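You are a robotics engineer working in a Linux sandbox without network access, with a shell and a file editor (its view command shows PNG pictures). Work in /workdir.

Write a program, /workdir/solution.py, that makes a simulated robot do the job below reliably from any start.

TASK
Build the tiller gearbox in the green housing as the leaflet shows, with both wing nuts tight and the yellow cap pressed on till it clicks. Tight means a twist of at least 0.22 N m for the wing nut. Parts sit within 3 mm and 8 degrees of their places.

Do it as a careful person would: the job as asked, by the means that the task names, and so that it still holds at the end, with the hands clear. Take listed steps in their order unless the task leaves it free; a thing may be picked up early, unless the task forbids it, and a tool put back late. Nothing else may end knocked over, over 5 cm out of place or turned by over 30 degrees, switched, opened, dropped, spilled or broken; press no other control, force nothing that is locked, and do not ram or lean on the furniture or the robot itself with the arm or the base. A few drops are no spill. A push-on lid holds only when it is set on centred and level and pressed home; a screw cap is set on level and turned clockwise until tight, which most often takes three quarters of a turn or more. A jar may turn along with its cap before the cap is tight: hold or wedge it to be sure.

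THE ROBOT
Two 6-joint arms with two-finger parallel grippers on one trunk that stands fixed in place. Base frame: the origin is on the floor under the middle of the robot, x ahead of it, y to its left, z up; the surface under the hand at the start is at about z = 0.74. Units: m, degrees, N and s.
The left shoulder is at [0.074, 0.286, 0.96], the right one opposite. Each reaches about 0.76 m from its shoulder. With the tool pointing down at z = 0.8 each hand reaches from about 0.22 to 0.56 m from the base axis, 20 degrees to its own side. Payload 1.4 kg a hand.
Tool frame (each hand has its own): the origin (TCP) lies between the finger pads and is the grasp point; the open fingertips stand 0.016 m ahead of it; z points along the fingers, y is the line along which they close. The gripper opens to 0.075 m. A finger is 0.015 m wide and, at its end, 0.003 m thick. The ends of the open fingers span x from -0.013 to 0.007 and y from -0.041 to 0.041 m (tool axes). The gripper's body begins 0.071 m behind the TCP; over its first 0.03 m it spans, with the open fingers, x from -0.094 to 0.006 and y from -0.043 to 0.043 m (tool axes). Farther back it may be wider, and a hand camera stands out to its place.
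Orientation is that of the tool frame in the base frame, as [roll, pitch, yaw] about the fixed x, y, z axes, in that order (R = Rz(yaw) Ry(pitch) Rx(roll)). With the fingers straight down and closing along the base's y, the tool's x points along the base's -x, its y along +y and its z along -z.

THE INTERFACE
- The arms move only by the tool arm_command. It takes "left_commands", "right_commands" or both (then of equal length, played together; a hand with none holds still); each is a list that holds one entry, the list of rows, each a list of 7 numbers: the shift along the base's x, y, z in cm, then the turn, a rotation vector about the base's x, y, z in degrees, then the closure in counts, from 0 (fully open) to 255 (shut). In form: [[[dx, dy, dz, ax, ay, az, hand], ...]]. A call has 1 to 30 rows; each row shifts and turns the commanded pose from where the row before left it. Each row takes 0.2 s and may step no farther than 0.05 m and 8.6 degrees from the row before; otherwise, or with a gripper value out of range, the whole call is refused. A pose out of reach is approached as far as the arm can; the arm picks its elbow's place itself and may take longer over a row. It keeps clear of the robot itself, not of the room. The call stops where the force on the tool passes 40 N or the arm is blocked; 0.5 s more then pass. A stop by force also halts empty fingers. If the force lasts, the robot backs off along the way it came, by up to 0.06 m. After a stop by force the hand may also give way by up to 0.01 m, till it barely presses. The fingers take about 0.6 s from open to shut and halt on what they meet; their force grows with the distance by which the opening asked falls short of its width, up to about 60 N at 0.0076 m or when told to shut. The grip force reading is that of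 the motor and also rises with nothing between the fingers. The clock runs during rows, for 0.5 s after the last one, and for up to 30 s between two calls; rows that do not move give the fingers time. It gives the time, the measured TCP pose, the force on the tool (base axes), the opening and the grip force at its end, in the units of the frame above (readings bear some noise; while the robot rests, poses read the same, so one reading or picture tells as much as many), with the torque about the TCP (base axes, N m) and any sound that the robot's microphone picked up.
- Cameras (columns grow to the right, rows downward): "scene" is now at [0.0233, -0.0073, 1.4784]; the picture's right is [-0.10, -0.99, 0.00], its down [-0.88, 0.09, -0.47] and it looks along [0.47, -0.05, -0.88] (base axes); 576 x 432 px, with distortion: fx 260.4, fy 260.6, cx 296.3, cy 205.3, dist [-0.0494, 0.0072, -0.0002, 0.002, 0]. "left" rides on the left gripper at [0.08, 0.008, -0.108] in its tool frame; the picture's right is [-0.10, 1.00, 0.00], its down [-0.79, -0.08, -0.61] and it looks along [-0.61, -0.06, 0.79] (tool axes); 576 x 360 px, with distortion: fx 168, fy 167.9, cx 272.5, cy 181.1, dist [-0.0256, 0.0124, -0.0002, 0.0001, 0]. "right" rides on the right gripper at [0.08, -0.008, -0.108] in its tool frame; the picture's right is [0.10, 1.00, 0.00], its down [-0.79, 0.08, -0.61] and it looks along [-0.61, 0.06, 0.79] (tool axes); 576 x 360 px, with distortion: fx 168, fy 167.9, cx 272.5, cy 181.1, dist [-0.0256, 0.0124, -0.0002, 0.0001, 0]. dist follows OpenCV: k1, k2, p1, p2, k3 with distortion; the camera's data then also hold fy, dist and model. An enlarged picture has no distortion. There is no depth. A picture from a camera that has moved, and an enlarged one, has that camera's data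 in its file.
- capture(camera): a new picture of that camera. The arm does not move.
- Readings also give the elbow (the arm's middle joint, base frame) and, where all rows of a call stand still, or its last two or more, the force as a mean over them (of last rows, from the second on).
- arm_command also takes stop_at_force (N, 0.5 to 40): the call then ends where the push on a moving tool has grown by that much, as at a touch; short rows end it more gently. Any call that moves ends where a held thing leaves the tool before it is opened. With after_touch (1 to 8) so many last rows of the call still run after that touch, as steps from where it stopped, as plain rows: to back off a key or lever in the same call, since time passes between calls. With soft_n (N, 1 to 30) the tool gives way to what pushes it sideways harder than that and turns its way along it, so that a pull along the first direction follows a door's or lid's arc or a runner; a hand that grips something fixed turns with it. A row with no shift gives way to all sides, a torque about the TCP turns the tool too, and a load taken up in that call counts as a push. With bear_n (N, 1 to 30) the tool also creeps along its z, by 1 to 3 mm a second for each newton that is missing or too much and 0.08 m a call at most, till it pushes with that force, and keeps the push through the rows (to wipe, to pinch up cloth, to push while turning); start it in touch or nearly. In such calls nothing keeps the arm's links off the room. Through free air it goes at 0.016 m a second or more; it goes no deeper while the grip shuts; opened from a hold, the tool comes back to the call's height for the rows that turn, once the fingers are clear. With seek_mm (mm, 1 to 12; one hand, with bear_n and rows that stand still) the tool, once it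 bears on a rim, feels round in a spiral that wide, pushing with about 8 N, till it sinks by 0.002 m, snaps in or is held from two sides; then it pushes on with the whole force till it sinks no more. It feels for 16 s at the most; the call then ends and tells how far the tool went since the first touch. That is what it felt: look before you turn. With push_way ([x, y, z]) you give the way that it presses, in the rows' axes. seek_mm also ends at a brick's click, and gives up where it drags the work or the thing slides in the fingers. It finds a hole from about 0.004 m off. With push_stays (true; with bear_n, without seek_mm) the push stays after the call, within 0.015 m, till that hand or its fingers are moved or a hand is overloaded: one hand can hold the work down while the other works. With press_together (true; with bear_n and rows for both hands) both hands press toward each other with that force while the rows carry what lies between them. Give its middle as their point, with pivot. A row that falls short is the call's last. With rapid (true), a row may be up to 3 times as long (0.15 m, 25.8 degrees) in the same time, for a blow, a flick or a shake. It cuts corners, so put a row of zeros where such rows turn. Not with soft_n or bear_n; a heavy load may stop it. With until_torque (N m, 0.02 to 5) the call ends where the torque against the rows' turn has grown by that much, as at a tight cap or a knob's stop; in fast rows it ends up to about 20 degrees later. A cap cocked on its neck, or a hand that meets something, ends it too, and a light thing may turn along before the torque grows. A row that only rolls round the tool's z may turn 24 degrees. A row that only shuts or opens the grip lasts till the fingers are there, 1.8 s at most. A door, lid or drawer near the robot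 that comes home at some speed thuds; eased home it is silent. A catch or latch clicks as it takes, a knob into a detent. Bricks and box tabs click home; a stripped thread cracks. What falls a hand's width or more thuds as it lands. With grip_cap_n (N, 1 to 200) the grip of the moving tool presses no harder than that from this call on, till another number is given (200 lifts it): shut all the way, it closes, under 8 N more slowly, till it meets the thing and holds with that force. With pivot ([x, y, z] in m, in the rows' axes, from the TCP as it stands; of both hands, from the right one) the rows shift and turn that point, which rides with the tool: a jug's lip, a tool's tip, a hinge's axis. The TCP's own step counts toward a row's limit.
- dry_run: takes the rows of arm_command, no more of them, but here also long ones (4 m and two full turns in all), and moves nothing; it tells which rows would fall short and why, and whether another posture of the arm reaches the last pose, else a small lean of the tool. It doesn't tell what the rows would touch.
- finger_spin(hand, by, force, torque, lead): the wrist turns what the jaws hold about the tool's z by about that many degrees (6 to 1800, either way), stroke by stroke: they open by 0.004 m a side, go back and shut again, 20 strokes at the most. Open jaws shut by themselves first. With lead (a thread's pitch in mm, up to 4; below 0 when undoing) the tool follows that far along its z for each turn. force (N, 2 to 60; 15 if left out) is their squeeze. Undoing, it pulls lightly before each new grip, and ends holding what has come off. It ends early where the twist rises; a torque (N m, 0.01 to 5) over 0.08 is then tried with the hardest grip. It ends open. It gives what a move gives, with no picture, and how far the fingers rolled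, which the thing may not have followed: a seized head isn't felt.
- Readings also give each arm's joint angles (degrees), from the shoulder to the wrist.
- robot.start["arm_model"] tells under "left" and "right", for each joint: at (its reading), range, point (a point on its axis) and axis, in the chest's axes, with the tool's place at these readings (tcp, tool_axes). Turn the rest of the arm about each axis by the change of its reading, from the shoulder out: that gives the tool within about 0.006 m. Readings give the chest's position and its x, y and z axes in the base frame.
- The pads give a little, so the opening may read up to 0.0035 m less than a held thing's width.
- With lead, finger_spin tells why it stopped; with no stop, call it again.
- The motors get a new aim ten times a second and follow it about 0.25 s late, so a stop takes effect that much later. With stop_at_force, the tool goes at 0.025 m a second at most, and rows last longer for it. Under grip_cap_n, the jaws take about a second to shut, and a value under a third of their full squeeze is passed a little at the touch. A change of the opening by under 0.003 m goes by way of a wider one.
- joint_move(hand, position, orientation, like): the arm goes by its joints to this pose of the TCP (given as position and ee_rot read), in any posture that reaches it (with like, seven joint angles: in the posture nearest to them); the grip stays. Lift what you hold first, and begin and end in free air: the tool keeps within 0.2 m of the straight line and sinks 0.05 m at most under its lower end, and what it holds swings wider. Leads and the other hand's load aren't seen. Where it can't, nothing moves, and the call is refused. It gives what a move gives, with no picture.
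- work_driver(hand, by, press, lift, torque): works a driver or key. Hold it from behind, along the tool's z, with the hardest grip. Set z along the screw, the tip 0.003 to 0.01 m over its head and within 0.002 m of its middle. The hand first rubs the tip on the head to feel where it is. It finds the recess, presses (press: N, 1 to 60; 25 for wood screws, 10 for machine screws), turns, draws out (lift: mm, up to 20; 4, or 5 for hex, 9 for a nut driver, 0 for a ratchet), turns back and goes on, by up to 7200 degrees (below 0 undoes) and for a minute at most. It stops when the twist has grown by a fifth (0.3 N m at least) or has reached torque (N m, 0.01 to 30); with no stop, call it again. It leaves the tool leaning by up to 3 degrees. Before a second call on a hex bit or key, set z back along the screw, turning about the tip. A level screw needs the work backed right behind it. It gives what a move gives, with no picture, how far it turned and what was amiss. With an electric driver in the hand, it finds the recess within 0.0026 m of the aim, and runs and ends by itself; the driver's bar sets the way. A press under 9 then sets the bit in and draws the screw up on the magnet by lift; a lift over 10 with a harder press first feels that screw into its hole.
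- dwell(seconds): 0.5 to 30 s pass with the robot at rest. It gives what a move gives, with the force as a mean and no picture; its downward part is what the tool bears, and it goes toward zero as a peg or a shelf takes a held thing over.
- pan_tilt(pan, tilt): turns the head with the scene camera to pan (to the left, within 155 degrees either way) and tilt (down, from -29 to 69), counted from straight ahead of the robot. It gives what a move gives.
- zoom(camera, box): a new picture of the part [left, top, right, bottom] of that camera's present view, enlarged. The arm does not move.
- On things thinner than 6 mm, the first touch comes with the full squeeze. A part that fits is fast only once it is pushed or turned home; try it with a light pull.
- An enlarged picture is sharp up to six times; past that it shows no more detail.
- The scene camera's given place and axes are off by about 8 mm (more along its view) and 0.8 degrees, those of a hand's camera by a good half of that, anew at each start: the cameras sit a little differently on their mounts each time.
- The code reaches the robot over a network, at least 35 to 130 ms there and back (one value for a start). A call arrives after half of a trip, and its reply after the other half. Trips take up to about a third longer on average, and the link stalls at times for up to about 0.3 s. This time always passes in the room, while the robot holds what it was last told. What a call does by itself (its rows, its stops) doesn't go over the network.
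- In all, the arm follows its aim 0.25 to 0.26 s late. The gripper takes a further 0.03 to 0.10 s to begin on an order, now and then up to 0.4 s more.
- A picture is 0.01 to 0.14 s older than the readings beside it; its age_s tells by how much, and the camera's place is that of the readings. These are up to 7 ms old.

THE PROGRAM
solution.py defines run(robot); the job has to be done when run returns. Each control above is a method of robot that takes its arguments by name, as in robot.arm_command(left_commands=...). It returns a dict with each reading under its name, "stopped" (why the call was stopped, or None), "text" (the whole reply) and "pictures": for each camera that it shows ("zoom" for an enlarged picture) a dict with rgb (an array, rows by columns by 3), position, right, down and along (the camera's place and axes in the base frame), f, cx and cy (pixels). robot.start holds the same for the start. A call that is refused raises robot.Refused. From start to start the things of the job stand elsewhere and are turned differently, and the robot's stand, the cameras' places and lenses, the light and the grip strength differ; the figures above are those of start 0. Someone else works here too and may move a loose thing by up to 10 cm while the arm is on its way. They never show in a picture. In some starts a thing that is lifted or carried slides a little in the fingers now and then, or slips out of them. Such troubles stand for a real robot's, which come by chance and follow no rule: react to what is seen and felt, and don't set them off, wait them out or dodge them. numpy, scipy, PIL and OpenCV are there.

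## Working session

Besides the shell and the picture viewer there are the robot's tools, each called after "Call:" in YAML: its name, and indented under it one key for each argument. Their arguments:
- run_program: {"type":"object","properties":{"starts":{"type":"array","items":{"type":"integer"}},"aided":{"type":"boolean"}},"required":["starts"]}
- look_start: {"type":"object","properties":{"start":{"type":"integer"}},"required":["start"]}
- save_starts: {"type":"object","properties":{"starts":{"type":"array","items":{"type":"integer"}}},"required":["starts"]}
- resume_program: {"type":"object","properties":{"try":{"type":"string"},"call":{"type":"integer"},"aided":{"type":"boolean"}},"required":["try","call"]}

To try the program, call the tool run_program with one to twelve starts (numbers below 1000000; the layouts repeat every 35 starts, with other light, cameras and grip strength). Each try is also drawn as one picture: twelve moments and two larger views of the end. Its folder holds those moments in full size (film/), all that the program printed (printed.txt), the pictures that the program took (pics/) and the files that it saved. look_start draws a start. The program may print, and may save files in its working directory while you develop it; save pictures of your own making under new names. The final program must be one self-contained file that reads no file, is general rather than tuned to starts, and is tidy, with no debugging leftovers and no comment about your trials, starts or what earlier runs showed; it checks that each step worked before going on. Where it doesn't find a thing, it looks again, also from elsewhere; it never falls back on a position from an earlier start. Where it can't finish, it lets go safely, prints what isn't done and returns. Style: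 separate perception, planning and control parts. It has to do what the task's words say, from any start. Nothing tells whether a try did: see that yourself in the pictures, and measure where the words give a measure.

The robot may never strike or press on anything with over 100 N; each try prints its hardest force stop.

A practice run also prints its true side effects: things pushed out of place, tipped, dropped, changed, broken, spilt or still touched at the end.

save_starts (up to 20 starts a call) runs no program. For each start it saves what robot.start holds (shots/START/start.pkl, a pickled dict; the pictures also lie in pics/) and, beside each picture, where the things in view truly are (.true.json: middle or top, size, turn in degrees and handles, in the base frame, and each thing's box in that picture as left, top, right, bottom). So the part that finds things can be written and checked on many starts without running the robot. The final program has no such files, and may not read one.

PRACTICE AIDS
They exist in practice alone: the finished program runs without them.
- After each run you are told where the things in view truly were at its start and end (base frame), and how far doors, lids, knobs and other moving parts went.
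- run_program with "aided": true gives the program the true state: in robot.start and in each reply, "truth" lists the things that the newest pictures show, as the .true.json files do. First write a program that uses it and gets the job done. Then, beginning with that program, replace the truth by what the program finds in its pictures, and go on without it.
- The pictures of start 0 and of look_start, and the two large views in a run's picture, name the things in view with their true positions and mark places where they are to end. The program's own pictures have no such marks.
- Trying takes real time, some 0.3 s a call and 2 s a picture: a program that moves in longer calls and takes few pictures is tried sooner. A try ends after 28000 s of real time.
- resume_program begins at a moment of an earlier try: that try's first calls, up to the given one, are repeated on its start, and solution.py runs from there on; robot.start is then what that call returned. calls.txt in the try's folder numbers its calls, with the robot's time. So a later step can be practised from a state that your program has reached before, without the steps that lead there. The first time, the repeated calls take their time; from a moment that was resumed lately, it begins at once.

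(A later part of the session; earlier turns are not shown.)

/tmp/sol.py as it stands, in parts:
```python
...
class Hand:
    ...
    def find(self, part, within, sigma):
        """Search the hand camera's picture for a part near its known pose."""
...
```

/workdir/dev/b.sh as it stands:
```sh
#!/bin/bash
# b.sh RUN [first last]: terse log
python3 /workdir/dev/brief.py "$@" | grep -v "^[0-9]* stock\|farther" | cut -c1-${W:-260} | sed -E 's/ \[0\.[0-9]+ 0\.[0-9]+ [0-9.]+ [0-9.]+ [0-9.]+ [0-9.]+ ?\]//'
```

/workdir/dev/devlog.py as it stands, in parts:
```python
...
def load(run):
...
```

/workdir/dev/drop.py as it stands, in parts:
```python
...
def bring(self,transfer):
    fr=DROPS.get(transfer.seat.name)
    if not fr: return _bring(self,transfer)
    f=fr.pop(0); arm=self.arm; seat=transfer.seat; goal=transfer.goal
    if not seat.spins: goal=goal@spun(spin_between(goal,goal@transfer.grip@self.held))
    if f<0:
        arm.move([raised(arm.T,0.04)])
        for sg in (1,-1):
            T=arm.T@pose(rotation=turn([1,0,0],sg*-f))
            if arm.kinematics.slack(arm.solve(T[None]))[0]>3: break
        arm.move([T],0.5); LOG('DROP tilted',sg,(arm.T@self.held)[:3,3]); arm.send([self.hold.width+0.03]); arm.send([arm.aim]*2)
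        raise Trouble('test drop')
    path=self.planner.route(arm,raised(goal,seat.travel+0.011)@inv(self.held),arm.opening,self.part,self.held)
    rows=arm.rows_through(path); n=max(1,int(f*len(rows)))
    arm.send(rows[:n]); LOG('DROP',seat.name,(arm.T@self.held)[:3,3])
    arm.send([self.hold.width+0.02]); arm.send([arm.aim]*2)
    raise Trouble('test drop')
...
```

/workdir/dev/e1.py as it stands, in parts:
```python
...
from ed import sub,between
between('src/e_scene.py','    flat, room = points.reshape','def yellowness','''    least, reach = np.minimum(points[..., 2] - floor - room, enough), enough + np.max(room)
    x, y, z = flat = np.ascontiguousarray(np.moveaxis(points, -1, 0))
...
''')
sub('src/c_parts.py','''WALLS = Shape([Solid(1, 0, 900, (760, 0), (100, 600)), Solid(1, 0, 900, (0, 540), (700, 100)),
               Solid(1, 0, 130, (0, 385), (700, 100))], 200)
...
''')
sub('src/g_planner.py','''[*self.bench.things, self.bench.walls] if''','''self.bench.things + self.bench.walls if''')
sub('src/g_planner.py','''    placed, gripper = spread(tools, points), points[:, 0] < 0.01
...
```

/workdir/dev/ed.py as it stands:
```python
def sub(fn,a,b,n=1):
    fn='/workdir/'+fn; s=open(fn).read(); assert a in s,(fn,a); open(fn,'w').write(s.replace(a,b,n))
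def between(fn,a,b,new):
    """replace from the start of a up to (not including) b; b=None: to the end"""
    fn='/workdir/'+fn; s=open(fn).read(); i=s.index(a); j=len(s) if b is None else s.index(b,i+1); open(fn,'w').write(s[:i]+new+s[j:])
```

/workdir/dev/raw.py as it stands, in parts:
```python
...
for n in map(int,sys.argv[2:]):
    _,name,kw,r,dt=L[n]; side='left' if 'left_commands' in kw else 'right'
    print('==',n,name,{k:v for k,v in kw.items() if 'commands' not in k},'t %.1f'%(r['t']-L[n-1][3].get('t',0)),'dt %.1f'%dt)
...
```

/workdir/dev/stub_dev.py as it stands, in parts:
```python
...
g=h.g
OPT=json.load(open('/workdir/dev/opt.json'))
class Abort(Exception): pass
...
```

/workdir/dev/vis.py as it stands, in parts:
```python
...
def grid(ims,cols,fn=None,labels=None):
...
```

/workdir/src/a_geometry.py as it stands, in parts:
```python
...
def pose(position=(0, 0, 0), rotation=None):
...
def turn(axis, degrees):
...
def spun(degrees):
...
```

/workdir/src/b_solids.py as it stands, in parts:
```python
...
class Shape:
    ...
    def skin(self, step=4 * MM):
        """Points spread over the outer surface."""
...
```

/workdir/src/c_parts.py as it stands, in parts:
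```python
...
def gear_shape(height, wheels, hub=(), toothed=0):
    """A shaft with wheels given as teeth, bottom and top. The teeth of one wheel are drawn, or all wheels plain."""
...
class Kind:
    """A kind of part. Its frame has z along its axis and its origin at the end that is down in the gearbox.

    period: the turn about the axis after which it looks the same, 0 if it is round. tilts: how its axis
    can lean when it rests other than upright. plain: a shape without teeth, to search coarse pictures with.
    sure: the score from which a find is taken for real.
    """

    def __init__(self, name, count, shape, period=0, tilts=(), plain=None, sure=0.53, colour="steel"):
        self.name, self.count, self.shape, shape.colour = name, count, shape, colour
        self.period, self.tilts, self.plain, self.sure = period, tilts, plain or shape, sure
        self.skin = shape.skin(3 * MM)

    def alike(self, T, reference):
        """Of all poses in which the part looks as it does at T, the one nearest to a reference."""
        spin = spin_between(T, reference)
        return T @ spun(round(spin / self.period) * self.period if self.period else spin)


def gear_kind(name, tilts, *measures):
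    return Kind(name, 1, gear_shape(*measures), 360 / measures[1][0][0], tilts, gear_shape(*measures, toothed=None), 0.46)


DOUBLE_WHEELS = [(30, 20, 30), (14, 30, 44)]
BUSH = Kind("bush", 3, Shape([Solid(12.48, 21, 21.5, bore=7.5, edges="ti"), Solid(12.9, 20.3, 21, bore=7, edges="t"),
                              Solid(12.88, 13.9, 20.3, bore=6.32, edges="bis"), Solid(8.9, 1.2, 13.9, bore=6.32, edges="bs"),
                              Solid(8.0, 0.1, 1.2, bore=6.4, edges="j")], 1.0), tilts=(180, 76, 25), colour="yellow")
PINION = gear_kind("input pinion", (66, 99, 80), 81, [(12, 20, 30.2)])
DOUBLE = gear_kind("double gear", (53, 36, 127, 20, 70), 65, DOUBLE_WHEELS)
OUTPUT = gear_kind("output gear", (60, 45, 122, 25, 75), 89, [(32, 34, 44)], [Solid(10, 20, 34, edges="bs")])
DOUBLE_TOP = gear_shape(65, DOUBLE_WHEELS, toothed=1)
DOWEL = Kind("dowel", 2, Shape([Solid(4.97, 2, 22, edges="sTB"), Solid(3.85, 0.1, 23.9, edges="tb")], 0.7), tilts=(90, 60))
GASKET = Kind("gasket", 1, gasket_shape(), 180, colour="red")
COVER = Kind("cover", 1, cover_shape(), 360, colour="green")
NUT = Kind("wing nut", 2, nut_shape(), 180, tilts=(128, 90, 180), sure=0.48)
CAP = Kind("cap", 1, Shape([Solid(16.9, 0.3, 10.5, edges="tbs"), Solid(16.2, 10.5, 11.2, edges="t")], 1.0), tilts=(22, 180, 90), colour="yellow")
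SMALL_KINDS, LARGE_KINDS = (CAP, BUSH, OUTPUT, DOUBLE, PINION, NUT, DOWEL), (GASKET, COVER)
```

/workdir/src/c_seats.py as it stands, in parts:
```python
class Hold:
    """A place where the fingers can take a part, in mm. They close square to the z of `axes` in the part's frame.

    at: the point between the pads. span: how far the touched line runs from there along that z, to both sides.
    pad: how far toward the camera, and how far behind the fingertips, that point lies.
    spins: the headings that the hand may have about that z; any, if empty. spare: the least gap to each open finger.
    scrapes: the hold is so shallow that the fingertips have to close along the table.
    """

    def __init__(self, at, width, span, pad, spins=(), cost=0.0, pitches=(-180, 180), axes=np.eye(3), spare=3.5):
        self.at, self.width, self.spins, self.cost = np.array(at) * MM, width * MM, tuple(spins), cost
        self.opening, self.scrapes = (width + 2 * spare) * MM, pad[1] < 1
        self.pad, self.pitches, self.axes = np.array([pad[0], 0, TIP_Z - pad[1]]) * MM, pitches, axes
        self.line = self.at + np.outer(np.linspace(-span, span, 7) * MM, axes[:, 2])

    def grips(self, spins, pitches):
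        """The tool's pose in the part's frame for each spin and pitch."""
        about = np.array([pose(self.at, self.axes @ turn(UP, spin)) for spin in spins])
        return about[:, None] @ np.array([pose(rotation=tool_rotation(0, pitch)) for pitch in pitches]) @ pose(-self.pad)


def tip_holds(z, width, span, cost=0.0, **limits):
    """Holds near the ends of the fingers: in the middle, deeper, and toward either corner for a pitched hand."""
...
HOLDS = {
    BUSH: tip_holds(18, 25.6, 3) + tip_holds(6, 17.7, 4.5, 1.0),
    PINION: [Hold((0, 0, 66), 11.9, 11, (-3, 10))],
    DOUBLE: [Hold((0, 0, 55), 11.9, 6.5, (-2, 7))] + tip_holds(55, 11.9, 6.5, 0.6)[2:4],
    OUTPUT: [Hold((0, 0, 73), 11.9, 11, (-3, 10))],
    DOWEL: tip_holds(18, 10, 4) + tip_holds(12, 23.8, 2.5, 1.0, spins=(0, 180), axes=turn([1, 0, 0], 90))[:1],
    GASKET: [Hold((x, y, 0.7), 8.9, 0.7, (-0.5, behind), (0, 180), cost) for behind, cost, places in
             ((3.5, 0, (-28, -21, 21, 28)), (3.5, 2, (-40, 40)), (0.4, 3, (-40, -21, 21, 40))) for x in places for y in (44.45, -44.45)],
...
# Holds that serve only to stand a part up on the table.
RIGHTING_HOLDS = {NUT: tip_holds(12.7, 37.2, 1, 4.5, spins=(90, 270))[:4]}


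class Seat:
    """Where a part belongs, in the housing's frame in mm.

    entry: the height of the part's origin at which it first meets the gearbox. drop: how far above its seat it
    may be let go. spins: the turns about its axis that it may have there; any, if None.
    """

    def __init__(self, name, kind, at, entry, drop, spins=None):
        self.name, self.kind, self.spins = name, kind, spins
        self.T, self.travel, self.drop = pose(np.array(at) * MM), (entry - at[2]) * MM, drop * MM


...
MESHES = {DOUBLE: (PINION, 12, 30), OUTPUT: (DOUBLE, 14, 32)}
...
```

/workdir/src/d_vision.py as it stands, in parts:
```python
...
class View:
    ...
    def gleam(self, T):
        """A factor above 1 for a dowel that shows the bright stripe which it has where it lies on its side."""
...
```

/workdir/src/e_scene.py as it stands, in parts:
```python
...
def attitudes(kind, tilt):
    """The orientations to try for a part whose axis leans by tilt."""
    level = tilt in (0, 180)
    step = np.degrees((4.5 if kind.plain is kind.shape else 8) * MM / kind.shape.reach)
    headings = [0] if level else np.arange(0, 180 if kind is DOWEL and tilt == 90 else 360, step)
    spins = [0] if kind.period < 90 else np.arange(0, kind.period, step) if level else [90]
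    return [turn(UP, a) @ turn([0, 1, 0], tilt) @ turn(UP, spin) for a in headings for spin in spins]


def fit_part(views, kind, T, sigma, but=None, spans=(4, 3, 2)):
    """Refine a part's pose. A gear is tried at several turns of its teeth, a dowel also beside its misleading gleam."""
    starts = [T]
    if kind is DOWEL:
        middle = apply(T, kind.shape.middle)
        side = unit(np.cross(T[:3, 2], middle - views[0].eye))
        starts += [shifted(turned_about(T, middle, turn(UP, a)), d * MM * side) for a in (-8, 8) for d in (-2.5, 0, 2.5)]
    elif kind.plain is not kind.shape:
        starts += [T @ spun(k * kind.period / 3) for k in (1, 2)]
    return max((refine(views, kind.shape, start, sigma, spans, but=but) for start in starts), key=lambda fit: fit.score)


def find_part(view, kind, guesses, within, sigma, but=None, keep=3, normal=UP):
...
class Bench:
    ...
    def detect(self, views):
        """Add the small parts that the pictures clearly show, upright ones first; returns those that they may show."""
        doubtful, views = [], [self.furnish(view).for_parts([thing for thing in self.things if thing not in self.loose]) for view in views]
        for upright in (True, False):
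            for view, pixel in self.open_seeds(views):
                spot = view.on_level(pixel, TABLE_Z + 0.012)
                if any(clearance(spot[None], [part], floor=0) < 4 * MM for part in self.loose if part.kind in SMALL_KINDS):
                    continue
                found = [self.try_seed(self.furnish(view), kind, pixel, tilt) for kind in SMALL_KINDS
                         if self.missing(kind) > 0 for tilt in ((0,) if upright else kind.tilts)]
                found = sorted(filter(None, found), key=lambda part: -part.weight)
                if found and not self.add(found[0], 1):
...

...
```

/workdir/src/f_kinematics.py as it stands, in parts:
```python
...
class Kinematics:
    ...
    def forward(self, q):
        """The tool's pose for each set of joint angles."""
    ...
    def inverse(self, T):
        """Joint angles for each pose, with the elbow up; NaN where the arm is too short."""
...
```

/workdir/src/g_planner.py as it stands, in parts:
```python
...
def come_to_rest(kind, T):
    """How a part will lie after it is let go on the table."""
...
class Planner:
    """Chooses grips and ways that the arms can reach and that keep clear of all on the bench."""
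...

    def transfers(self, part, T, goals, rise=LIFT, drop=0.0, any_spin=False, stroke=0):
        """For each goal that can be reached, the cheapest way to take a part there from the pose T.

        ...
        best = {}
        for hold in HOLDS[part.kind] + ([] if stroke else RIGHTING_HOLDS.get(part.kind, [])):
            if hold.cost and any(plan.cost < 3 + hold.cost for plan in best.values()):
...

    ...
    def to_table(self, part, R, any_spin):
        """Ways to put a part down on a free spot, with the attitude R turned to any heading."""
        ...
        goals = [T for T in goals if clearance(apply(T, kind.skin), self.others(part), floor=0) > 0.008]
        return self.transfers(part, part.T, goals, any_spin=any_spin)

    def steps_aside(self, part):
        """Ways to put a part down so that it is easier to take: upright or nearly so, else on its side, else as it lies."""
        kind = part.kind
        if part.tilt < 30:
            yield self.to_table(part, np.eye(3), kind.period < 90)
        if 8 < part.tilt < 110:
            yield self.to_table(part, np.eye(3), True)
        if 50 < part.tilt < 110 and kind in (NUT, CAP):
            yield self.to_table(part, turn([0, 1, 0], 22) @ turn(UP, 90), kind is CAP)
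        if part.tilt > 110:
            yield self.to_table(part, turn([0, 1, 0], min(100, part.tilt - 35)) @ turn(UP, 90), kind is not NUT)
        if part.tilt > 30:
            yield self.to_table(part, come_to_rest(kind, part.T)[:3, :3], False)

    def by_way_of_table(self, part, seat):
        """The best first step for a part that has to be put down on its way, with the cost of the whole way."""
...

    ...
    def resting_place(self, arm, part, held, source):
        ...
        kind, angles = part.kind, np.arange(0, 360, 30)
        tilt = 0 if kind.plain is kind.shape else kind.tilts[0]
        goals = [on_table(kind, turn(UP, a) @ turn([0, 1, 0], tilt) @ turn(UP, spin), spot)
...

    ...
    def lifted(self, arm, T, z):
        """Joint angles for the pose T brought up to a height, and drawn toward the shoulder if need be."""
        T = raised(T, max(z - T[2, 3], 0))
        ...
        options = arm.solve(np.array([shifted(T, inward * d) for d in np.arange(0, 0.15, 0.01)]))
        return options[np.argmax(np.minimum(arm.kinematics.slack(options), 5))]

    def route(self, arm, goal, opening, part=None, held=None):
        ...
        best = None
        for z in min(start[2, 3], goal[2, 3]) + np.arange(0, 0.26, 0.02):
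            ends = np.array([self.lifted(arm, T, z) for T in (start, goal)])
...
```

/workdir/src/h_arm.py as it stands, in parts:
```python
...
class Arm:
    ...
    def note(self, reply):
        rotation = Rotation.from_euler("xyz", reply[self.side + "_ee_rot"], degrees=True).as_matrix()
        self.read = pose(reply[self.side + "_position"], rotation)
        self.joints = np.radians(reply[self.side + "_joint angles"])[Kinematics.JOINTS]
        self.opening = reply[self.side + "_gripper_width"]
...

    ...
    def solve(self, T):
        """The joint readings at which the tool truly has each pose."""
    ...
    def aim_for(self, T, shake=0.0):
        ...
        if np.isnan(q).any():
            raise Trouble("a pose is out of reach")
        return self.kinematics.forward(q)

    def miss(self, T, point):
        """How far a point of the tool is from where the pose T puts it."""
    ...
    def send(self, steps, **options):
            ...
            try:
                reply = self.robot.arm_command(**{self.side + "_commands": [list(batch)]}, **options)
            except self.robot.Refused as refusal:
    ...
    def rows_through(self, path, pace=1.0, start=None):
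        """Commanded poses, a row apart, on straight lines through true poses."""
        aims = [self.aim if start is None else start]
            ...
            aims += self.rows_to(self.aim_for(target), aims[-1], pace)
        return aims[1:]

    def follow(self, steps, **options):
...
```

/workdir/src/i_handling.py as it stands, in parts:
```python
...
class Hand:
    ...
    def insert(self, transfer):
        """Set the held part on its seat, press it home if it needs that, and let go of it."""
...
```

Call:
run_program:
  starts: [3]

```text
start 3: the program ran to its end; ended at 127 s after 94 calls; force stops 0; side effects: gb nut1 is still touched; picture: runs/035_start3/film.png
truly, at the start (base frame, m): flanged bush middle [0.577, -0.163, 0.751], turned 148.0 degrees; flanged bush middle [0.42, -0.213, 0.76], turned -21.0 degrees; flanged bush middle [0.238, 0.105, 0.751], turned -171.0 degrees; input pinion middle [0.273, -0.276, 0.789], turned 74.0 degrees; double gear middle [0.562, 0.056, 0.772], turned -11.0 degrees; output gear middle [0.325, -0.099, 0.784], turned 46.0 degrees; dowel pin middle [0.227, 0.029, 0.752], turned 83.0 degrees; dowel pin middle [0.208, -0.032, 0.752], turned 30.0 degrees; red housing gasket middle [0.3, 0.33, 0.758], turned -90.0 degrees; gear cover middle [0.493, 0.335, 0.761], turned -106.0 degrees; wing nut middle [0.285, 0.033, 0.749], turned -97.0 degrees; wing nut middle [0.287, 0.127, 0.749], turned 48.0 degrees; yellow blanking cap middle [0.646, -0.269, 0.745], turned -89.0 degrees; gearbox leaflet middle [0.733, 0.053, 0.873], turned -86.0 degrees
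truly, at the end (base frame, m): flanged bush middle [0.577, -0.163, 0.751], turned 148.0 degrees; flanged bush middle [0.42, -0.213, 0.76], turned -21.0 degrees; flanged bush middle [0.238, 0.105, 0.751], turned -171.0 degrees; input pinion middle [0.273, -0.276, 0.789], turned 74.0 degrees; double gear middle [0.562, 0.056, 0.772], turned -11.0 degrees; output gear middle [0.325, -0.099, 0.784], turned 46.0 degrees; dowel pin middle [0.227, 0.029, 0.752], turned 83.0 degrees; dowel pin middle [0.208, -0.032, 0.752], turned 30.0 degrees; red housing gasket middle [0.3, 0.33, 0.758], turned -90.0 degrees; gear cover middle [0.493, 0.335, 0.761], turned -106.0 degrees; wing nut middle [0.285, 0.033, 0.749], turned -97.0 degrees; wing nut middle [0.111, 0.26, 0.904], turned 48.0 degrees; yellow blanking cap middle [0.646, -0.269, 0.745], turned -89.0 degrees
At the left wing nut: the arm fell short of a pose.
While getting clear: the arm fell short of a pose.
While getting clear: the arm fell short of a pose.
While getting clear: the arm fell short of a pose.
At the left wing nut: the arm fell short of a pose.
While getting clear: the arm fell short of a pose.
While getting clear: the arm fell short of a pose.
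While getting clear: the arm fell short of a pose.
At the left wing nut: the arm fell short of a pose.
While getting clear: the arm fell short of a pose.
While getting clear: the arm fell short of a pose.
While getting clear: the arm fell short of a pose.
At the left wing nut: the arm fell short of a pose.
While getting clear: the arm fell short of a pose.
While getting clear: the arm fell short of a pose.
While getting clear: the arm fell short of a pose.
At the left wing nut: the arm fell short of a pose.
While getting clear: the arm fell short of a pose.
While getting clear: the arm fell short of a pose.
While getting clear: the arm fell short of a pose.
At the left wing nut: the arm fell short of a pose.
()
         ~~^^
  File "solution.py", line 18, in <lambda>
    h.guarded(lambda: g['run'](robot))
                      ~~~~~~~~^^^^^^^
  File "/workdir/src/j_job.py", line 102, in run
    while left and job.fill(left[0]):
                   ~~~~~~~~^^^^^^^^^
  File "/workdir/src/j_job.py", line 90, in fill
    LOG("TROUBLE", seat.name, trouble)
    ~~~^^^^^^^^^^^^^^^^^^^^^^^^^^^^^^^
  File "solution.py", line 14, in LOG
    if n[0]>=OPT.get('troubles',3): raise Abort('too many troubles')
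                                    ^^^^^^^^^^^^^^^^^^^^^^^^^^^^^^^^
<run_path>.Abort: too many troubles
```

```bash
cd /workdir; bash dev/b.sh 035_start3 | grep -v "swing to\| nut 0\.\| fix " | cut -c1-200; grep "find wing\|held wing\|PUT" runs/035_start3/out.txt | cut -c1-120; cat /tmp/t16.txt
```

```text
13 housing [0.423 0.028 0.74] -90.1 leaflet 0.77 [-0.026 0.306 0.13] 3
30 65s PLAN left wing nut left cost 1.1 wing nut [0.29 0.126 0.75] lean 1 
40 gripped 14.5 of 16.0
44 TROUBLE left wing nut the arm fell short of a pose
54 TROUBLE left wing nut the arm fell short of a pose
64 TROUBLE left wing nut the arm fell short of a pose
74 TROUBLE left wing nut the arm fell short of a pose
84 TROUBLE left wing nut the arm fell short of a pose
94 TROUBLE left wing nut the arm fell short of a pose
94 Traceback (most recent call last):
  38   85s find wing nut 0.58 274 [ 1.4 -1.6  0.4  0.2  0.4 -0.2]
  42   89s held wing nut 0.53 224 [-0.5  0.2  0.9 -0.3 -0.8  3.8]
housing 0.44276006187844985 [0.421 0.034 0.74 ] [0.    0.005 0.   ]
3 input pinion 66 (0.3, -0.15) 0 inp:r4.3/29/40w12(0s)
3 input pinion 66 (0.3, -0.15) 90 out:r0.7/0/0w12->[ 0.28 -0.06]t0(2s) inp:l3.5/31/35w12(0s)
3 input pinion 66 (0.3, -0.15) 200 inp:r10.1/27/60w12->[ 0.36 -0.42]t0(2s) inp:r1.7/20/20w12(0s)
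3 input pinion 99 (0.52, -0.1) 45 NONE
3 input pinion 99 (0.52, -0.1) 270 NONE
3 double gear 36 (0.3, -0.15) 0 dou:r1.7/17/20w12(1s)
3 double gear 36 (0.3, -0.15) 120 dou:r1.9/21/20w12(1s)
3 double gear 127 (0.52, -0.1) 0 NONE
3 double gear 127 (0.52, -0.1) 120 NONE
3 output gear 122 (0.3, -0.15) 30 NONE
3 output gear 122 (0.3, -0.15) 200 NONE
3 output gear 60 (0.52, -0.12) 100 out:l3.2/36/25w12(1s)
```

```bash
cd /workdir; python3 - <<'EOF'
import sys; sys.path.insert(0,'dev')
from vis import *
L=load('runs/035_start3')
for e in L:
    if 43<=e[0]<=51 and e[1]=='arm_command':
        r=e[3]; side='left' if 'left_commands' in e[2] else 'right'
        t=r['text']; i=t.find('out of reach')
        print(e[0],len(e[2][side+'_commands'][0]),r['t'],r[side+'_position'],r[side+'_ee_rot'],r[side+'_joint angles'],t[max(i-100,0):i+220].replace('\n',' ') if i>=0 else '')
EOF
cat src/f_kinematics.py | sed -n 6,85p
```

```text
43 1 74.5 [0.2854, 0.1283, 0.8259] [178.5, -1.3, -117.4] [27.6, 13.9, 0.0, 126.7, 40.9, 88.6, 90.2] 
44 16 77.3 [0.2894, 0.1276, 0.8298] [139.8, -1.3, -116.7] [27.3, 48.4, 0.0, 84.6, 87.2, 88.6, 89.6] nt angles: [27.3, 48.4, 0.0, 84.6, 87.2, 88.6, 89.6] left_elbow: [0.2527, 0.2017, 1.1351] left hand out of reach, approached as far as the arm can: row 11 (row 11: joint 4 at its end (1 is at the shoulder); short by 0.001 m and 3.0 degrees) right_position: [0.2179, -0.4224, 1.0295] right_ee_rot: [-179.7, 14.8, 141.9] r
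45 1 78.0 [0.2893, 0.1276, 0.8297] [139.7, -1.3, -116.7] [27.3, 48.4, 0.0, 84.6, 87.3, 88.6, 89.6] 
46 13 81.2 [0.2001, 0.1912, 0.8788] [139.0, -1.4, -116.4] [24.0, 23.3, 0.0, 115.1, 82.7, 90.5, 87.2] 
47 30 82.6 [0.1704, 0.2127, 0.9122] [139.2, -1.5, -116.2] [22.1, 12.4, 0.0, 121.1, 87.3, 91.5, 85.9] t angles: [22.1, 12.4, 0.0, 121.1, 87.3, 91.5, 85.9] left_elbow: [0.1309, 0.2702, 1.2166] left hand out of reach, approached as far as the arm can: row 2 (row 2: joint 4 at its end (1 is at the shoulder); short by 0.021 m and 0.0 degrees) right_position: [0.2179, -0.4224, 1.0295] right_ee_rot: [-179.7, 14.9, 141.9] rig
48 1 83.4 [0.1705, 0.2127, 0.9121] [139.2, -1.5, -116.2] [22.1, 12.4, 0.0, 121.1, 87.3, 91.6, 85.9] 
49 7 85.4 [0.1151, 0.2558, 0.9128] [138.9, -1.5, -116.2] [16.0, -1.4, 0.0, 136.4, 85.8, 95.6, 81.4] 
50 30 86.5 [0.1134, 0.2566, 0.9155] [138.8, -1.5, -116.2] [16.0, -2.0, 0.0, 136.4, 86.5, 95.6, 81.2] t angles: [16.0, -2.0, 0.0, 136.4, 86.5, 95.6, 81.2] left_elbow: [0.0691, 0.2967, 1.2239] left hand out of reach, approached as far as the arm can: row 1 (row 1: joint 4 at its end (1 is at the shoulder); short by 0.026 m and 0.0 degrees) right_position: [0.2179, -0.4224, 1.0295] right_ee_rot: [-179.7, 14.9, 141.9] rig
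51 1 87.2 [0.1134, 0.2566, 0.9155] [138.8, -1.5, -116.3] [16.0, -2.0, 0.0, 136.4, 86.5, 95.6, 81.2] 

def turns(axis, radians):
    """Rotation matrices about one axis for an array of angles."""
    K = np.cross(np.eye(3), axis)
    a = np.asarray(radians)[..., None, None]
    return np.eye(3) + np.sin(a) * K + (1 - np.cos(a)) * K @ K


def signed_angle(axis, a, b):
    """The angle in radians about an axis that brings a nearest to b."""
    return np.arctan2(np.cross(a, b) @ axis, (a * b).sum(-1) - (a @ axis) * (b @ axis))


def undone(R, v):
    return np.einsum("...ji,...j->...i", R, v)


class Kinematics:
    """One arm: a turning base, three parallel hinges, and two wrist joints whose axes cross."""

    JOINTS = [0, 1, 3, 4, 5, 6]

    def __init__(self, model, chest):
        self.at = np.radians(model["at"])[self.JOINTS]
        self.range = np.radians(model["range"])[self.JOINTS]
        self.points = np.array(model["point"])[self.JOINTS] + chest
        self.axes = np.array([unit(model["axis"][k]) for k in self.JOINTS])
        u, _, vt = np.linalg.svd(np.array(model["tool_axes"]).T)
        self.tool = pose(np.array(model["tcp"]) + chest, u @ vt)
        self.base = self.points[0]
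        self.wrist = self.points[5] + self.axes[5] * ((self.points[4] - self.points[5]) @ self.axes[5])

    def forward(self, q):
        """The tool's pose for each set of joint angles."""
        q = np.asarray(q)
        T = self.tool
        for k in range(5, -1, -1):
            step = np.zeros(q.shape[:-1] + (4, 4))
            step[..., :3, :3] = turns(self.axes[k], q[..., k] - self.at[k])
            step[..., :3, 3], step[..., 3, 3] = self.points[k] - step[..., :3, :3] @ self.points[k], 1
            T = step @ T
        return T

    def jacobian(self, q, point):
        """How a point that rides with the tool shifts and turns with each joint."""
        T = self.forward(q)
        return np.array([difference(moved @ inv(T) @ pose(point), pose(point))
                         for moved in self.forward(q + 1e-4 * np.eye(6))]).T / 1e-4

    def inverse(self, T):
        """Joint angles for each pose, with the elbow up; NaN where the arm is too short."""
        T, hinge = np.asarray(T), self.axes[1]
        R = T[..., :3, :3] @ self.tool[:3, :3].T
        wrist = T[..., :3, 3] + R @ (self.wrist - self.tool[:3, 3]) - self.base
        first = signed_angle(self.axes[0], self.wrist - self.base, wrist)
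        base_turn = turns(self.axes[0], first)
        wrist, R = undone(base_turn, wrist) + self.base, np.swapaxes(base_turn, -1, -2) @ R
        forward = np.sign(self.axes[5] @ self.tool[:3, 2]) * self.axes[5]
        pitch = signed_angle(hinge, forward, R @ forward)
        pitch_turn = turns(hinge, pitch)
        R = np.swapaxes(pitch_turn, -1, -2) @ R
        fifth = signed_angle(self.axes[4], forward, R @ forward)
        sixth = signed_angle(self.axes[5], self.axes[4], undone(turns(self.axes[4], fifth), R @ self.axes[4]))
        span = wrist - pitch_turn @ (self.wrist - self.points[3]) - self.points[1]
        upper, fore = self.points[2] - self.points[1], self.points[3] - self.points[2]
        bent = signed_angle(hinge, upper, fore)
        cosine = ((span ** 2).sum(-1) - upper @ upper - fore @ fore) / (2 * np.linalg.norm(upper) * np.linalg.norm(fore))
        elbow = np.sign(bent) * np.arccos(np.where(np.abs(cosine) <= 1, cosine, np.nan)) - bent
        shoulder = signed_angle(hinge, upper + turns(hinge, elbow) @ fore, span)
        q = np.stack([first, shoulder, elbow, pitch - shoulder - elbow, fifth, sixth], -1) + self.at
        middle = self.range.mean(1)
        return middle + wrap(q - middle, 2 * np.pi)

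    def slack(self, q):
        """How many degrees the tightest joint is from its end; 2 mm of spare reach count as a degree."""
        upper, fore = self.points[2] - self.points[1], self.points[3] - self.points[2]
        span = np.linalg.norm(upper + turns(self.axes[1], q[..., 2] - self.at[2]) @ fore, axis=-1)
        spare = (np.linalg.norm(upper) + np.linalg.norm(fore) - span) / (2 * MM)
        joints = np.degrees(np.minimum(q - self.range[:, 0], self.range[:, 1] - q).min(-1))
        return np.nan_to_num(np.minimum(joints, spare), nan=-90)
```

```bash
cd /workdir; python3 - <<'EOF'
import sys; sys.path.insert(0,'dev')
from ed import *
sub('src/f_kinematics.py','''    def slack(self, q):''','''    def limited(self, q, margin):
        """Joint angles kept some degrees within their ranges."""
        return np.clip(q, self.range[:, 0] + np.radians(margin), self.range[:, 1] - np.radians(margin))

    def slack(self, q):''')
sub('src/h_arm.py','''        return self.kinematics.forward(q)

    def miss''','''        return self.kinematics.forward(self.kinematics.limited(q, 0.7))

    def miss''')
sub('src/h_arm.py','''        """Commanded poses, a row apart, on straight lines through true poses."""''','''        """Commanded poses, a row apart, on lines through true poses that are as straight as the joints' ranges allow."""''')
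sub('src/h_arm.py','''        return aims[1:]
''','''        q = self.kinematics.inverse(np.array(aims[1:]))
        bent = self.kinematics.forward(self.kinematics.limited(q, 0.7))
        return [aim if np.isnan(other).any() else other for aim, other in zip(aims[1:], bent)]
''')
sub('src/g_planner.py','''        """Joint angles for the pose T brought up to a height, and drawn toward the shoulder if need be."""''','''        """Joint angles for the pose T brought up to a height, and drawn toward the shoulder or tilted if need be."""''')
sub('src/g_planner.py','''        return options[np.argmax(np.minimum(arm.kinematics.slack(options), 5))]''','''        best = np.argmax(np.minimum(arm.kinematics.slack(options), 5) - 0.6 * np.arange(len(options)))
        return arm.kinematics.limited(options[best], 2.5)''')
sub('src/g_planner.py','''for z in min(start[2, 3], goal[2, 3]) + np.arange(0, 0.26, 0.02):''','''for z in min(start[2, 3], goal[2, 3]) + np.arange(0.01 * self.whim, 0.26, 0.02):''')
# kinds
between('src/c_parts.py','    period: the turn about','    def alike','''    period: the turn about the axis after which it looks the same, 0 if it is round. tilts: how its axis can lean
    when it rests on the table other than upright; slants: and when it leans on something. releases: the tilts
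    at which it can be let go on its way to standing upright. plain: a shape without teeth, to search coarse
    pictures with. sure: the score from which a find is taken for real.
    """

    def __init__(self, name, count, shape, period=0, tilts=(), slants=(), releases=(), plain=None, sure=0.53, colour="steel"):
        self.name, self.count, self.shape, shape.colour = name, count, shape, colour
        self.period, self.tilts, self.slants, self.releases = period, tilts, slants, releases
        self.plain, self.sure, self.skin = plain or shape, sure, shape.skin(3 * MM)

''')
between('src/c_parts.py','def gear_kind(','DOUBLE_WHEELS =','''def gear_kind(name, tilts, slants, *measures):
    return Kind(name, 1, gear_shape(*measures), 360 / measures[1][0][0], tilts, slants, tilts[:-1], gear_shape(*measures, toothed=None), 0.46)


''')
sub('src/c_parts.py','''edges="j")], 1.0), tilts=(180, 76, 25), colour="yellow")''','''edges="j")], 1.0),
            tilts=(180, 76), slants=(25,), releases=(100,), colour="yellow")''')
sub('src/c_parts.py','(66, 99, 80), 81','(99,), (66, 80), 81')
sub('src/c_parts.py','(53, 36, 127, 20, 70), 65','(53, 127), (36, 20, 70), 65')
sub('src/c_parts.py','(60, 45, 122, 25, 75), 89','(60, 122), (45, 25, 75), 89')
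sub('src/c_parts.py','0.7), tilts=(90, 60))','0.7),\n             tilts=(90,), slants=(60,))')
sub('src/c_parts.py','tilts=(128, 90, 180), sure','tilts=(128, 90, 180), releases=(22, 95), sure')
sub('src/c_parts.py','1.0), tilts=(22, 180, 90), colour','1.0),\n           tilts=(180, 90), slants=(22,), releases=(22, 100), colour')
sub('src/e_scene.py','((0,) if upright else kind.tilts)','((0,) if upright else kind.tilts + kind.slants)')
between('src/g_planner.py','    def steps_aside(self','    def by_way_of_table','''    def steps_aside(self, part):
        """Ways to put a part down so that it is easier to take: upright, else nearer to that, else as it lies."""
        kind = part.kind
        if part.tilt < 30:
            yield self.to_table(part, np.eye(3), kind.period < 90)
        for tilt in (0, *kind.releases):
            if 8 < part.tilt - tilt < 110:
                yield self.to_table(part, turn([0, 1, 0], tilt) @ turn(UP, 90), kind is not NUT or not tilt)
        if part.tilt > 30:
            yield self.to_table(part, come_to_rest(kind, part.T)[:3, :3], False)

''')
sub('src/g_planner.py','tilt = 0 if kind.plain is kind.shape else kind.tilts[0]','tilt = kind.tilts[0] if kind in MESHES else 0')
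sub('src/c_seats.py','''    PINION: [Hold((0, 0, 66), 11.9, 11, (-3, 10))],''','''    PINION: [Hold((0, 0, 66), 11.9, 11, (-3, 10)), *tip_holds(56, 11.9, 11, 1.0)[1:4]],''')
sub('src/c_seats.py','''RIGHTING_HOLDS = {NUT: tip_holds(12.7, 37.2, 1, 4.5, spins=(90, 270))[:4]}''','''RIGHTING_HOLDS = {NUT: tip_holds(12.7, 37.2, 1, 4.5, spins=(90, 270))[:4], DOUBLE: tip_holds(25, 62.5, 5, 1.0)[1::4],
                  OUTPUT: tip_holds(39, 66.5, 5, 1.0)[1::4]}''')
sub('src/g_planner.py','''any_spin=False, stroke=0):
        """For each goal''','''any_spin=False, stroke=0, righting=()):
        """For each goal''')
sub('src/g_planner.py','''for hold in HOLDS[part.kind] + ([] if stroke else RIGHTING_HOLDS.get(part.kind, [])):''','''for hold in (*HOLDS[part.kind], *righting):''')
sub('src/g_planner.py','''goals, any_spin=any_spin)''','''goals, any_spin=any_spin, righting=RIGHTING_HOLDS.get(kind, ()) if part.tilt > 70 else ())''')
EOF
grep -n "tilts" src/*.py | grep -v c_parts | cut -c1-150
(for a in "3 3 99 0 0.52 -0.1 45 270" "3 3 99 0 0.3 -0.15 0 180" "3 10 128 90 0.3 0.14 0"; do python3 dev/t16.py $a; done > /tmp/t16a.txt 2>&1 &) ; for a in "3 4 127 0 0.52 -0.1 0 120" "3 5 122 0 0.3 -0.15 30 200"; do python3 dev/t16.py $a; done; sleep 20; cat /tmp/t16a.txt
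```

```text
src/e_scene.py:286:                         if self.missing(kind) > 0 for tilt in ((0,) if upright else kind.tilts + kind.slants)]
src/g_planner.py:44:    tilt = min((0, *kind.tilts), key=lambda tilt: abs(tilt - angle_between(T[:3, 2], UP)))
src/g_planner.py:191:        tilt = kind.tilts[0] if kind in MESHES else 0
3 double gear 127 (0.52, -0.1) 0 dou:r72.6/13/13w62->[ 0.24 -0.39]t127(30s) dou:r10.4/35/44w62->[ 0.24 -0.39]t53(37s) dou:r2.5/23/30w12(0s)
3 double gear 127 (0.52, -0.1) 120 dou:l11.0/35/42w62->[0.37 0.5 ]t53(23s) dou:l2.5/28/25w12(0s)
3 output gear 122 (0.3, -0.15) 30 out:r9.5/22/40w66->[ 0.28 -0.1 ]t60(21s) out:l3.0/30/30w12(0s)
3 output gear 122 (0.3, -0.15) 200 out:r10.9/26/40w66->[ 0.3  -0.09]t60(20s) out:l3.2/20/40w12(0s)
3 input pinion 99 (0.52, -0.1) 45 inp:r16.8/16/16w12->[ 0.25 -0.08]t99(17s) inp:l11.2/34/65w12(6s)
3 input pinion 99 (0.52, -0.1) 270 inp:r15.8/39/60w12->[ 0.36 -0.42]t0(5s) inp:r1.7/20/20w12(0s)
3 input pinion 99 (0.3, -0.15) 0 out:r0.7/0/0w12->[ 0.28 -0.06]t0(6s) NONE
3 input pinion 99 (0.3, -0.15) 180 out:r0.7/0/0w12->[ 0.28 -0.06]t0(5s) NONE
```

```bash
cd /workdir; cat /tmp/t16a.txt | tail -1; python3 - <<'EOF'
s=open('dev/drop.py').read()
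s=s.replace("""        for sg in (1,-1):
            T=arm.T@pose(rotation=turn([1,0,0],sg*-f))
            if arm.kinematics.slack(arm.solve(T[None]))[0]>3: break
""","""        Ts=[pose(arm.T[:3,3],turn(UP,a)@arm.T[:3,:3])@pose(rotation=turn([1,0,0],sg*-f)) for sg in (1,-1) for a in (0,30,-30,60,-60)]
        sg=arm.kinematics.slack(arm.solve(np.array(Ts))).clip(-99,15).argmax(); T=Ts[sg]
""")
open('dev/drop.py','w').write(s)
EOF
```

```text
3 input pinion 99 (0.3, -0.15) 180 out:r0.7/0/0w12->[ 0.28 -0.06]t0(5s) NONE
```

Call:
run_program:
  starts: [3]

```text
start 3: the program ran to its end; ended at 317 s after 146 calls; force stops 0; side effects: gb nut0 is still touched; picture: runs/036_start3/film.png
truly, at the start (base frame, m): flanged bush middle [0.577, -0.163, 0.751], turned 148.0 degrees; flanged bush middle [0.42, -0.213, 0.76], turned -21.0 degrees; flanged bush middle [0.238, 0.105, 0.751], turned -171.0 degrees; input pinion middle [0.273, -0.276, 0.789], turned 74.0 degrees; double gear middle [0.562, 0.056, 0.772], turned -11.0 degrees; output gear middle [0.325, -0.099, 0.784], turned 46.0 degrees; dowel pin middle [0.227, 0.029, 0.752], turned 83.0 degrees; dowel pin middle [0.208, -0.032, 0.752], turned 30.0 degrees; red housing gasket middle [0.3, 0.33, 0.758], turned -90.0 degrees; gear cover middle [0.493, 0.335, 0.761], turned -106.0 degrees; wing nut middle [0.285, 0.033, 0.749], turned -97.0 degrees; wing nut middle [0.287, 0.127, 0.749], turned 48.0 degrees; yellow blanking cap middle [0.646, -0.269, 0.745], turned -89.0 degrees; gearbox leaflet middle [0.733, 0.053, 0.873], turned -86.0 degrees
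truly, at the end (base frame, m): flanged bush middle [0.577, -0.163, 0.751], turned 148.0 degrees; flanged bush middle [0.42, -0.213, 0.76], turned -21.0 degrees; flanged bush middle [0.238, 0.105, 0.751], turned -171.0 degrees; input pinion middle [0.273, -0.276, 0.789], turned 74.0 degrees; double gear middle [0.562, 0.056, 0.772], turned -11.0 degrees; output gear middle [0.325, -0.099, 0.784], turned 46.0 degrees; dowel pin middle [0.227, 0.029, 0.752], turned 83.0 degrees; dowel pin middle [0.208, -0.032, 0.752], turned 30.0 degrees; red housing gasket middle [0.3, 0.33, 0.758], turned -90.0 degrees; gear cover middle [0.493, 0.335, 0.761], turned -106.0 degrees; wing nut middle [0.419, 0.125, 0.844], turned 95.0 degrees; wing nut middle [0.302, 0.005, 0.747], turned 52.0 degrees; yellow blanking cap middle [0.646, -0.269, 0.745], turned -89.0 degrees; gearbox leaflet middle [0.733, 0.053, 0.873], turned -86.0 degrees
At the left wing nut: test drop.
At the left wing nut: the fingers missed the wing nut.
At the left wing nut: the wing nut is not where it was seen.
e 18, in <lambda>
    h.guarded(lambda: g['run'](robot))
                      ~~~~~~~~^^^^^^^
  File "/workdir/src/j_job.py", line 102, in run
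    while left and job.fill(left[0]):
                   ~~~~~~~~^^^^^^^^^
  File "/workdir/src/j_job.py", line 87, in fill
    self.step(seat)
    ~~~~~~~~~^^^^^^
  File "/workdir/src/j_job.py", line 58, in step
    NutTurner(hand, plan).screw_on()
    ~~~~~~~~~~~~~~~~~~~~~~~~~~~~~~^^
  File "/workdir/src/i_handling.py", line 452, in screw_on
    self.start_thread()
    ~~~~~~~~~~~~~~~~~^^
  File "<string>", line 26, in start_thread
SystemError: done
```

```bash
cd /workdir; grep -v "swing to\| nut 0\.\| fix \|stock\|settle\|farther" runs/036_start3/out.txt | cut -c1-150 | head -60
```

```text
  13   19s housing [0.423 0.028 0.74 ] -90.1 leaflet 0.78 [-0.025  0.305  0.13 ] 3
  30   70s PLAN left wing nut left cost 1.1 wing nut [0.29  0.126 0.75 ] lean 1 
  40   93s gripped 14.5 of 16.0
  44  100s DROP tilted 2 [0.29  0.11  0.818]
  46  101s TROUBLE left wing nut test drop
  65  220s PLAN left wing nut left cost 79.8 wing nut [0.306 0.138 0.748] lean 6 [ 0.283 -0.012  0.749]
  70  237s gripped 36.6 of 37.2
  75  246s lower left 4.7 level 2.6 [-1.   0.3] [ 0.  -0.2  0.6]
  76  248s lower left 2.3 level -4.4 [-2.3  1.7] [-0.3  0.1  3.2]
  77  248s PUT [ 0.283 -0.012  0.749]
  77  258s PLAN left wing nut right cost 19.8 wing nut [ 0.285 -0.023  0.748] lean 35 [ 0.245 -0.078  0.743]
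  84  284s PLAN left wing nut right cost 19.6 wing nut [ 0.285 -0.023  0.748] lean 35 [ 0.245 -0.078  0.743]
  92  297s gripped 0.1 of 37.2
  93  299s TROUBLE left wing nut the fingers missed the wing nut
 113  348s PLAN left wing nut left cost 1.1 wing nut [0.289 0.036 0.75 ] lean 1 
 116  362s TROUBLE left wing nut the wing nut is not where it was seen
 135  410s PLAN left wing nut left cost 1.1 wing nut [0.305 0.102 0.75 ] lean 1 
 140  429s gripped 14.3 of 16.0
 146  443s AT STUD
 146  443s Traceback (most recent call last):
  File "/workdir/dev/harness.py", line 79, in guarded
    try: fn()
         ~~^^
  File "solution.py", line 18, in <lambda>
    h.guarded(lambda: g['run'](robot))
                      ~~~~~~~~^^^^^^^
  File "/workdir/src/j_job.py", line 102, in run
    while left and job.fill(left[0]):
                   ~~~~~~~~^^^^^^^^^
  File "/workdir/src/j_job.py", line 87, in fill
    self.step(seat)
    ~~~~~~~~~^^^^^^
  File "/workdir/src/j_job.py", line 58, in step
    NutTurner(hand, plan).screw_on()
    ~~~~~~~~~~~~~~~~~~~~~~~~~~~~~~^^
  File "/workdir/src/i_handling.py", line 452, in screw_on
    self.start_thread()
    ~~~~~~~~~~~~~~~~~^^
  File "<string>", line 26, in start_thread
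SystemError: done
```

```bash
cd /workdir; awk '$1>=65 && $1<=116' runs/036_start3/out.txt | grep "find\|held\|settle\|stock" | sed 's/bush[^;]*;//g; s/[a-z]* gear[^;]*;//g; s/input pin[^;]*;//g; s/dowel[^;]*;//g; s/gasket[^;]*;//; s/cover[^;]*;//' | cut -c1-150; rm -f view/*; python3 - <<'EOF'
import sys; sys.path.insert(0,'dev')
from vis import *
fs=[f for f in sorted(glob.glob('runs/036_start3/dbg/*')) if int(f[-8:-4]) in range(66,78) or int(f[-8:-4]) in range(84,118)]
print([f[-8:-4] for f in fs])
grid([cv2.resize(cv2.imread(f)[:,:,::-1],None,fx=0.7,fy=0.7,interpolation=cv2.INTER_AREA) for f in fs[:8]],4,'view/a.png')
EOF
```

```text
  65  160s stock   wing nut 0.66 [0.288 0.032 0.75 ] t1;         cap 0.70 [ 0.649 -0.273  0.746] t0; wing nut 0.56 [0.306 0.138 0.748] t130;
  67  233s find wing nut 0.54 260 [-1.2 -0.8  0.1  1.3  1.   0.6]
  68  234s settle [ 0.1  2.6 -2.3]
  69  235s settle [-0.4  0.2 -1. ]
  72  239s held wing nut 0.53 252 [-0.8  0.2 -0.2  0.5 -0.8  0. ]
  74  244s settle [-1.2 -0.2 -1.6]
  86  291s find wing nut 0.32 269 [-6.8  3.7  0.7 -0.7 -3.3 -1. ]
  88  292s find wing nut 0.33 271 [ 0.5  0.6 -0.1 -0.   3.5  1.7]
  89  294s settle [1.5 0.8 0.6]
  90  295s settle [-1.7 -0.9 -0.5]
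  91  297s settle [-0.1  1.   0.2]
 113  348s stock   wing nut 0.65 [0.289 0.036 0.75 ] t1;         cap 0.70 [ 0.649 -0.273  0.746] t0;
 116  362s find wing nut 0.20 97 [ 11.5 -26.7   1.7  -0.5  -0.3  -0.4]
['0067', '0072', '0084', '0086', '0088', '0116']
```

View /workdir/view/a.png

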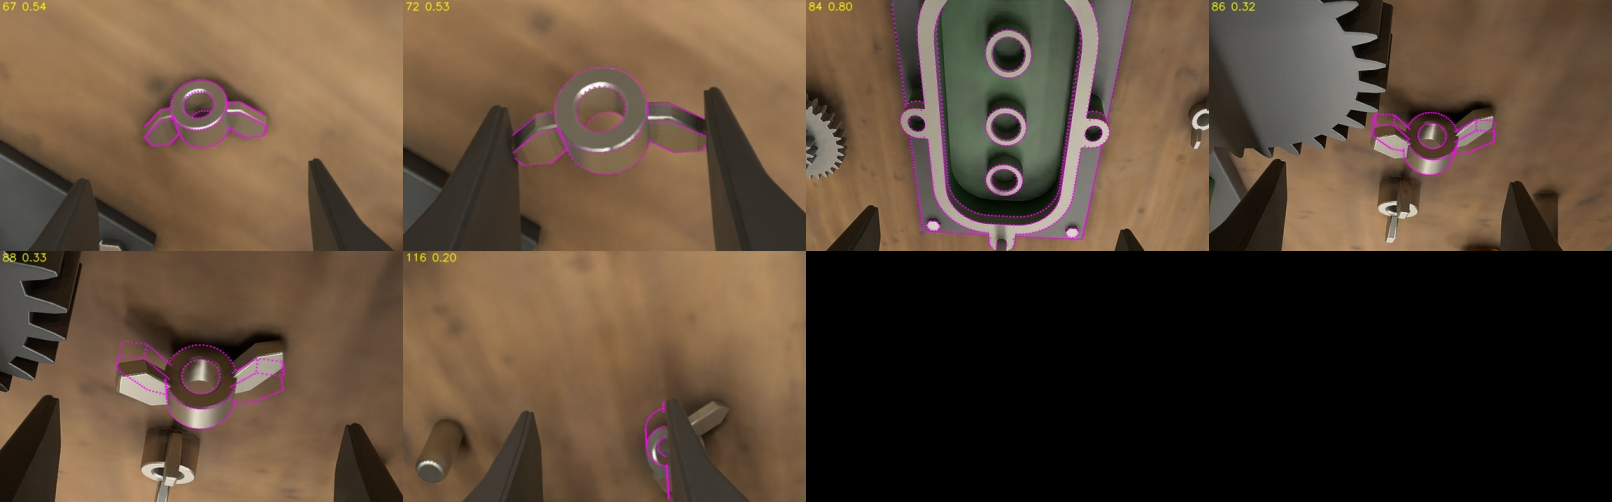

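```bash
cd /workdir; python3 - <<'EOF'
import sys; sys.path.insert(0,'dev')
from ed import *
sub('src/e_scene.py','if level else [90]','if level else (70, 110) if tilt == 90 else [90]')
sub('src/e_scene.py','''    """Refine a part's pose. A gear is tried at several turns of its teeth, a dowel also beside its misleading gleam."""''',
'''    """Refine a part's pose. Gears and lying nuts are tried at several turns, a dowel also beside its misleading gleam."""''')
sub('src/e_scene.py','''    elif kind.plain is not kind.shape:
        starts += [T @ spun(k * kind.period / 3) for k in (1, 2)]
''','''    elif kind.plain is not kind.shape:
        starts += [T @ spun(k * kind.period / 3) for k in (1, 2)]
    elif kind is NUT and abs(T[2, 2]) < 0.5:
        starts += [T @ spun(spin) for spin in (-20, -10, 10, 20)]
''')
sub('src/c_seats.py','axes=np.eye(3), spare=3.5):','axes=np.eye(3), spare=3.5, scrapes=False):')
sub('src/c_seats.py','* MM, pad[1] < 1','* MM, scrapes')
sub('src/c_seats.py','the hold is so shallow that the fingertips have to close along the table.','the part lies so low that the fingertips have to close along the table.')
sub('src/c_seats.py','(0, 180), cost) for behind','(0, 180), cost, scrapes=behind < 1) for behind')
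between('src/c_seats.py','RIGHTING_HOLDS = {','class Seat','''RIGHTING_HOLDS = {
    DOUBLE: tip_holds(25, 62.5, 5, 1.0)[1::4],
    OUTPUT: tip_holds(39, 66.5, 5, 1.0)[1::4],
    NUT: tip_holds(14.5, 37, 2, 4.5, spins=(90, 270))[:4] + tip_holds(15.5, 36.3, 3, 4.5, spins=(70, 110, 250, 290), scrapes=True)[:4],
}


''')
import json
o=json.load(open('dev/opt.json'))
o['code']="NO_SCREW=1\nDROPS={'left wing nut':[-62,-62,-62]}\nexec(open('/workdir/dev/drop.py').read())\n_nm=Planner.next_move\nPIN=[None]\ndef nm(self,seat):\n    nuts=[p for p in self.bench.loose if p.kind is NUT]\n    low=[p for p in nuts if p.tilt>20] or [p for p in nuts if p is PIN[0]]\n    if low: DROPS.clear(); PIN[0]=low[0]\n    hide=[p for p in nuts if low and p not in low]\n    for p in hide: p.seat=True\n    self.whim=0\n    r=_nm(self,seat)\n    for p in hide: p.seat=None\n    return r\nPlanner.next_move=nm"
json.dump(o,open('dev/opt.json','w'))
EOF
(python3 dev/t16.py 3 10 90 70 0.28 -0.02 0 90 > /tmp/a.txt &); python3 dev/t16.py 3 10 90 110 0.28 -0.02 180 270; cat /tmp/a.txt
```

```text
3 left wing nut 90 (0.28, -0.02) 180 win:r96.8/0/0w36->[0.24 0.01]t90(40s) win:r14.9/40/30w36->[ 0.24 -0.  ]t22(12s) win:l3.1/15/15w16s195(1s)
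3 left wing nut 90 (0.28, -0.02) 270 win:r14.9/40/30w36->[ 0.24 -0.  ]t22(13s) win:l3.1/15/15w16s195(1s)
3 left wing nut 90 (0.28, -0.02) 0 win:r97.4/5/5w36->[ 0.24 -0.01]t90(45s) win:l14.1/40/30w36->[0.24 0.  ]t22(12s) win:l2.3/5/5w16s195(1s)
```

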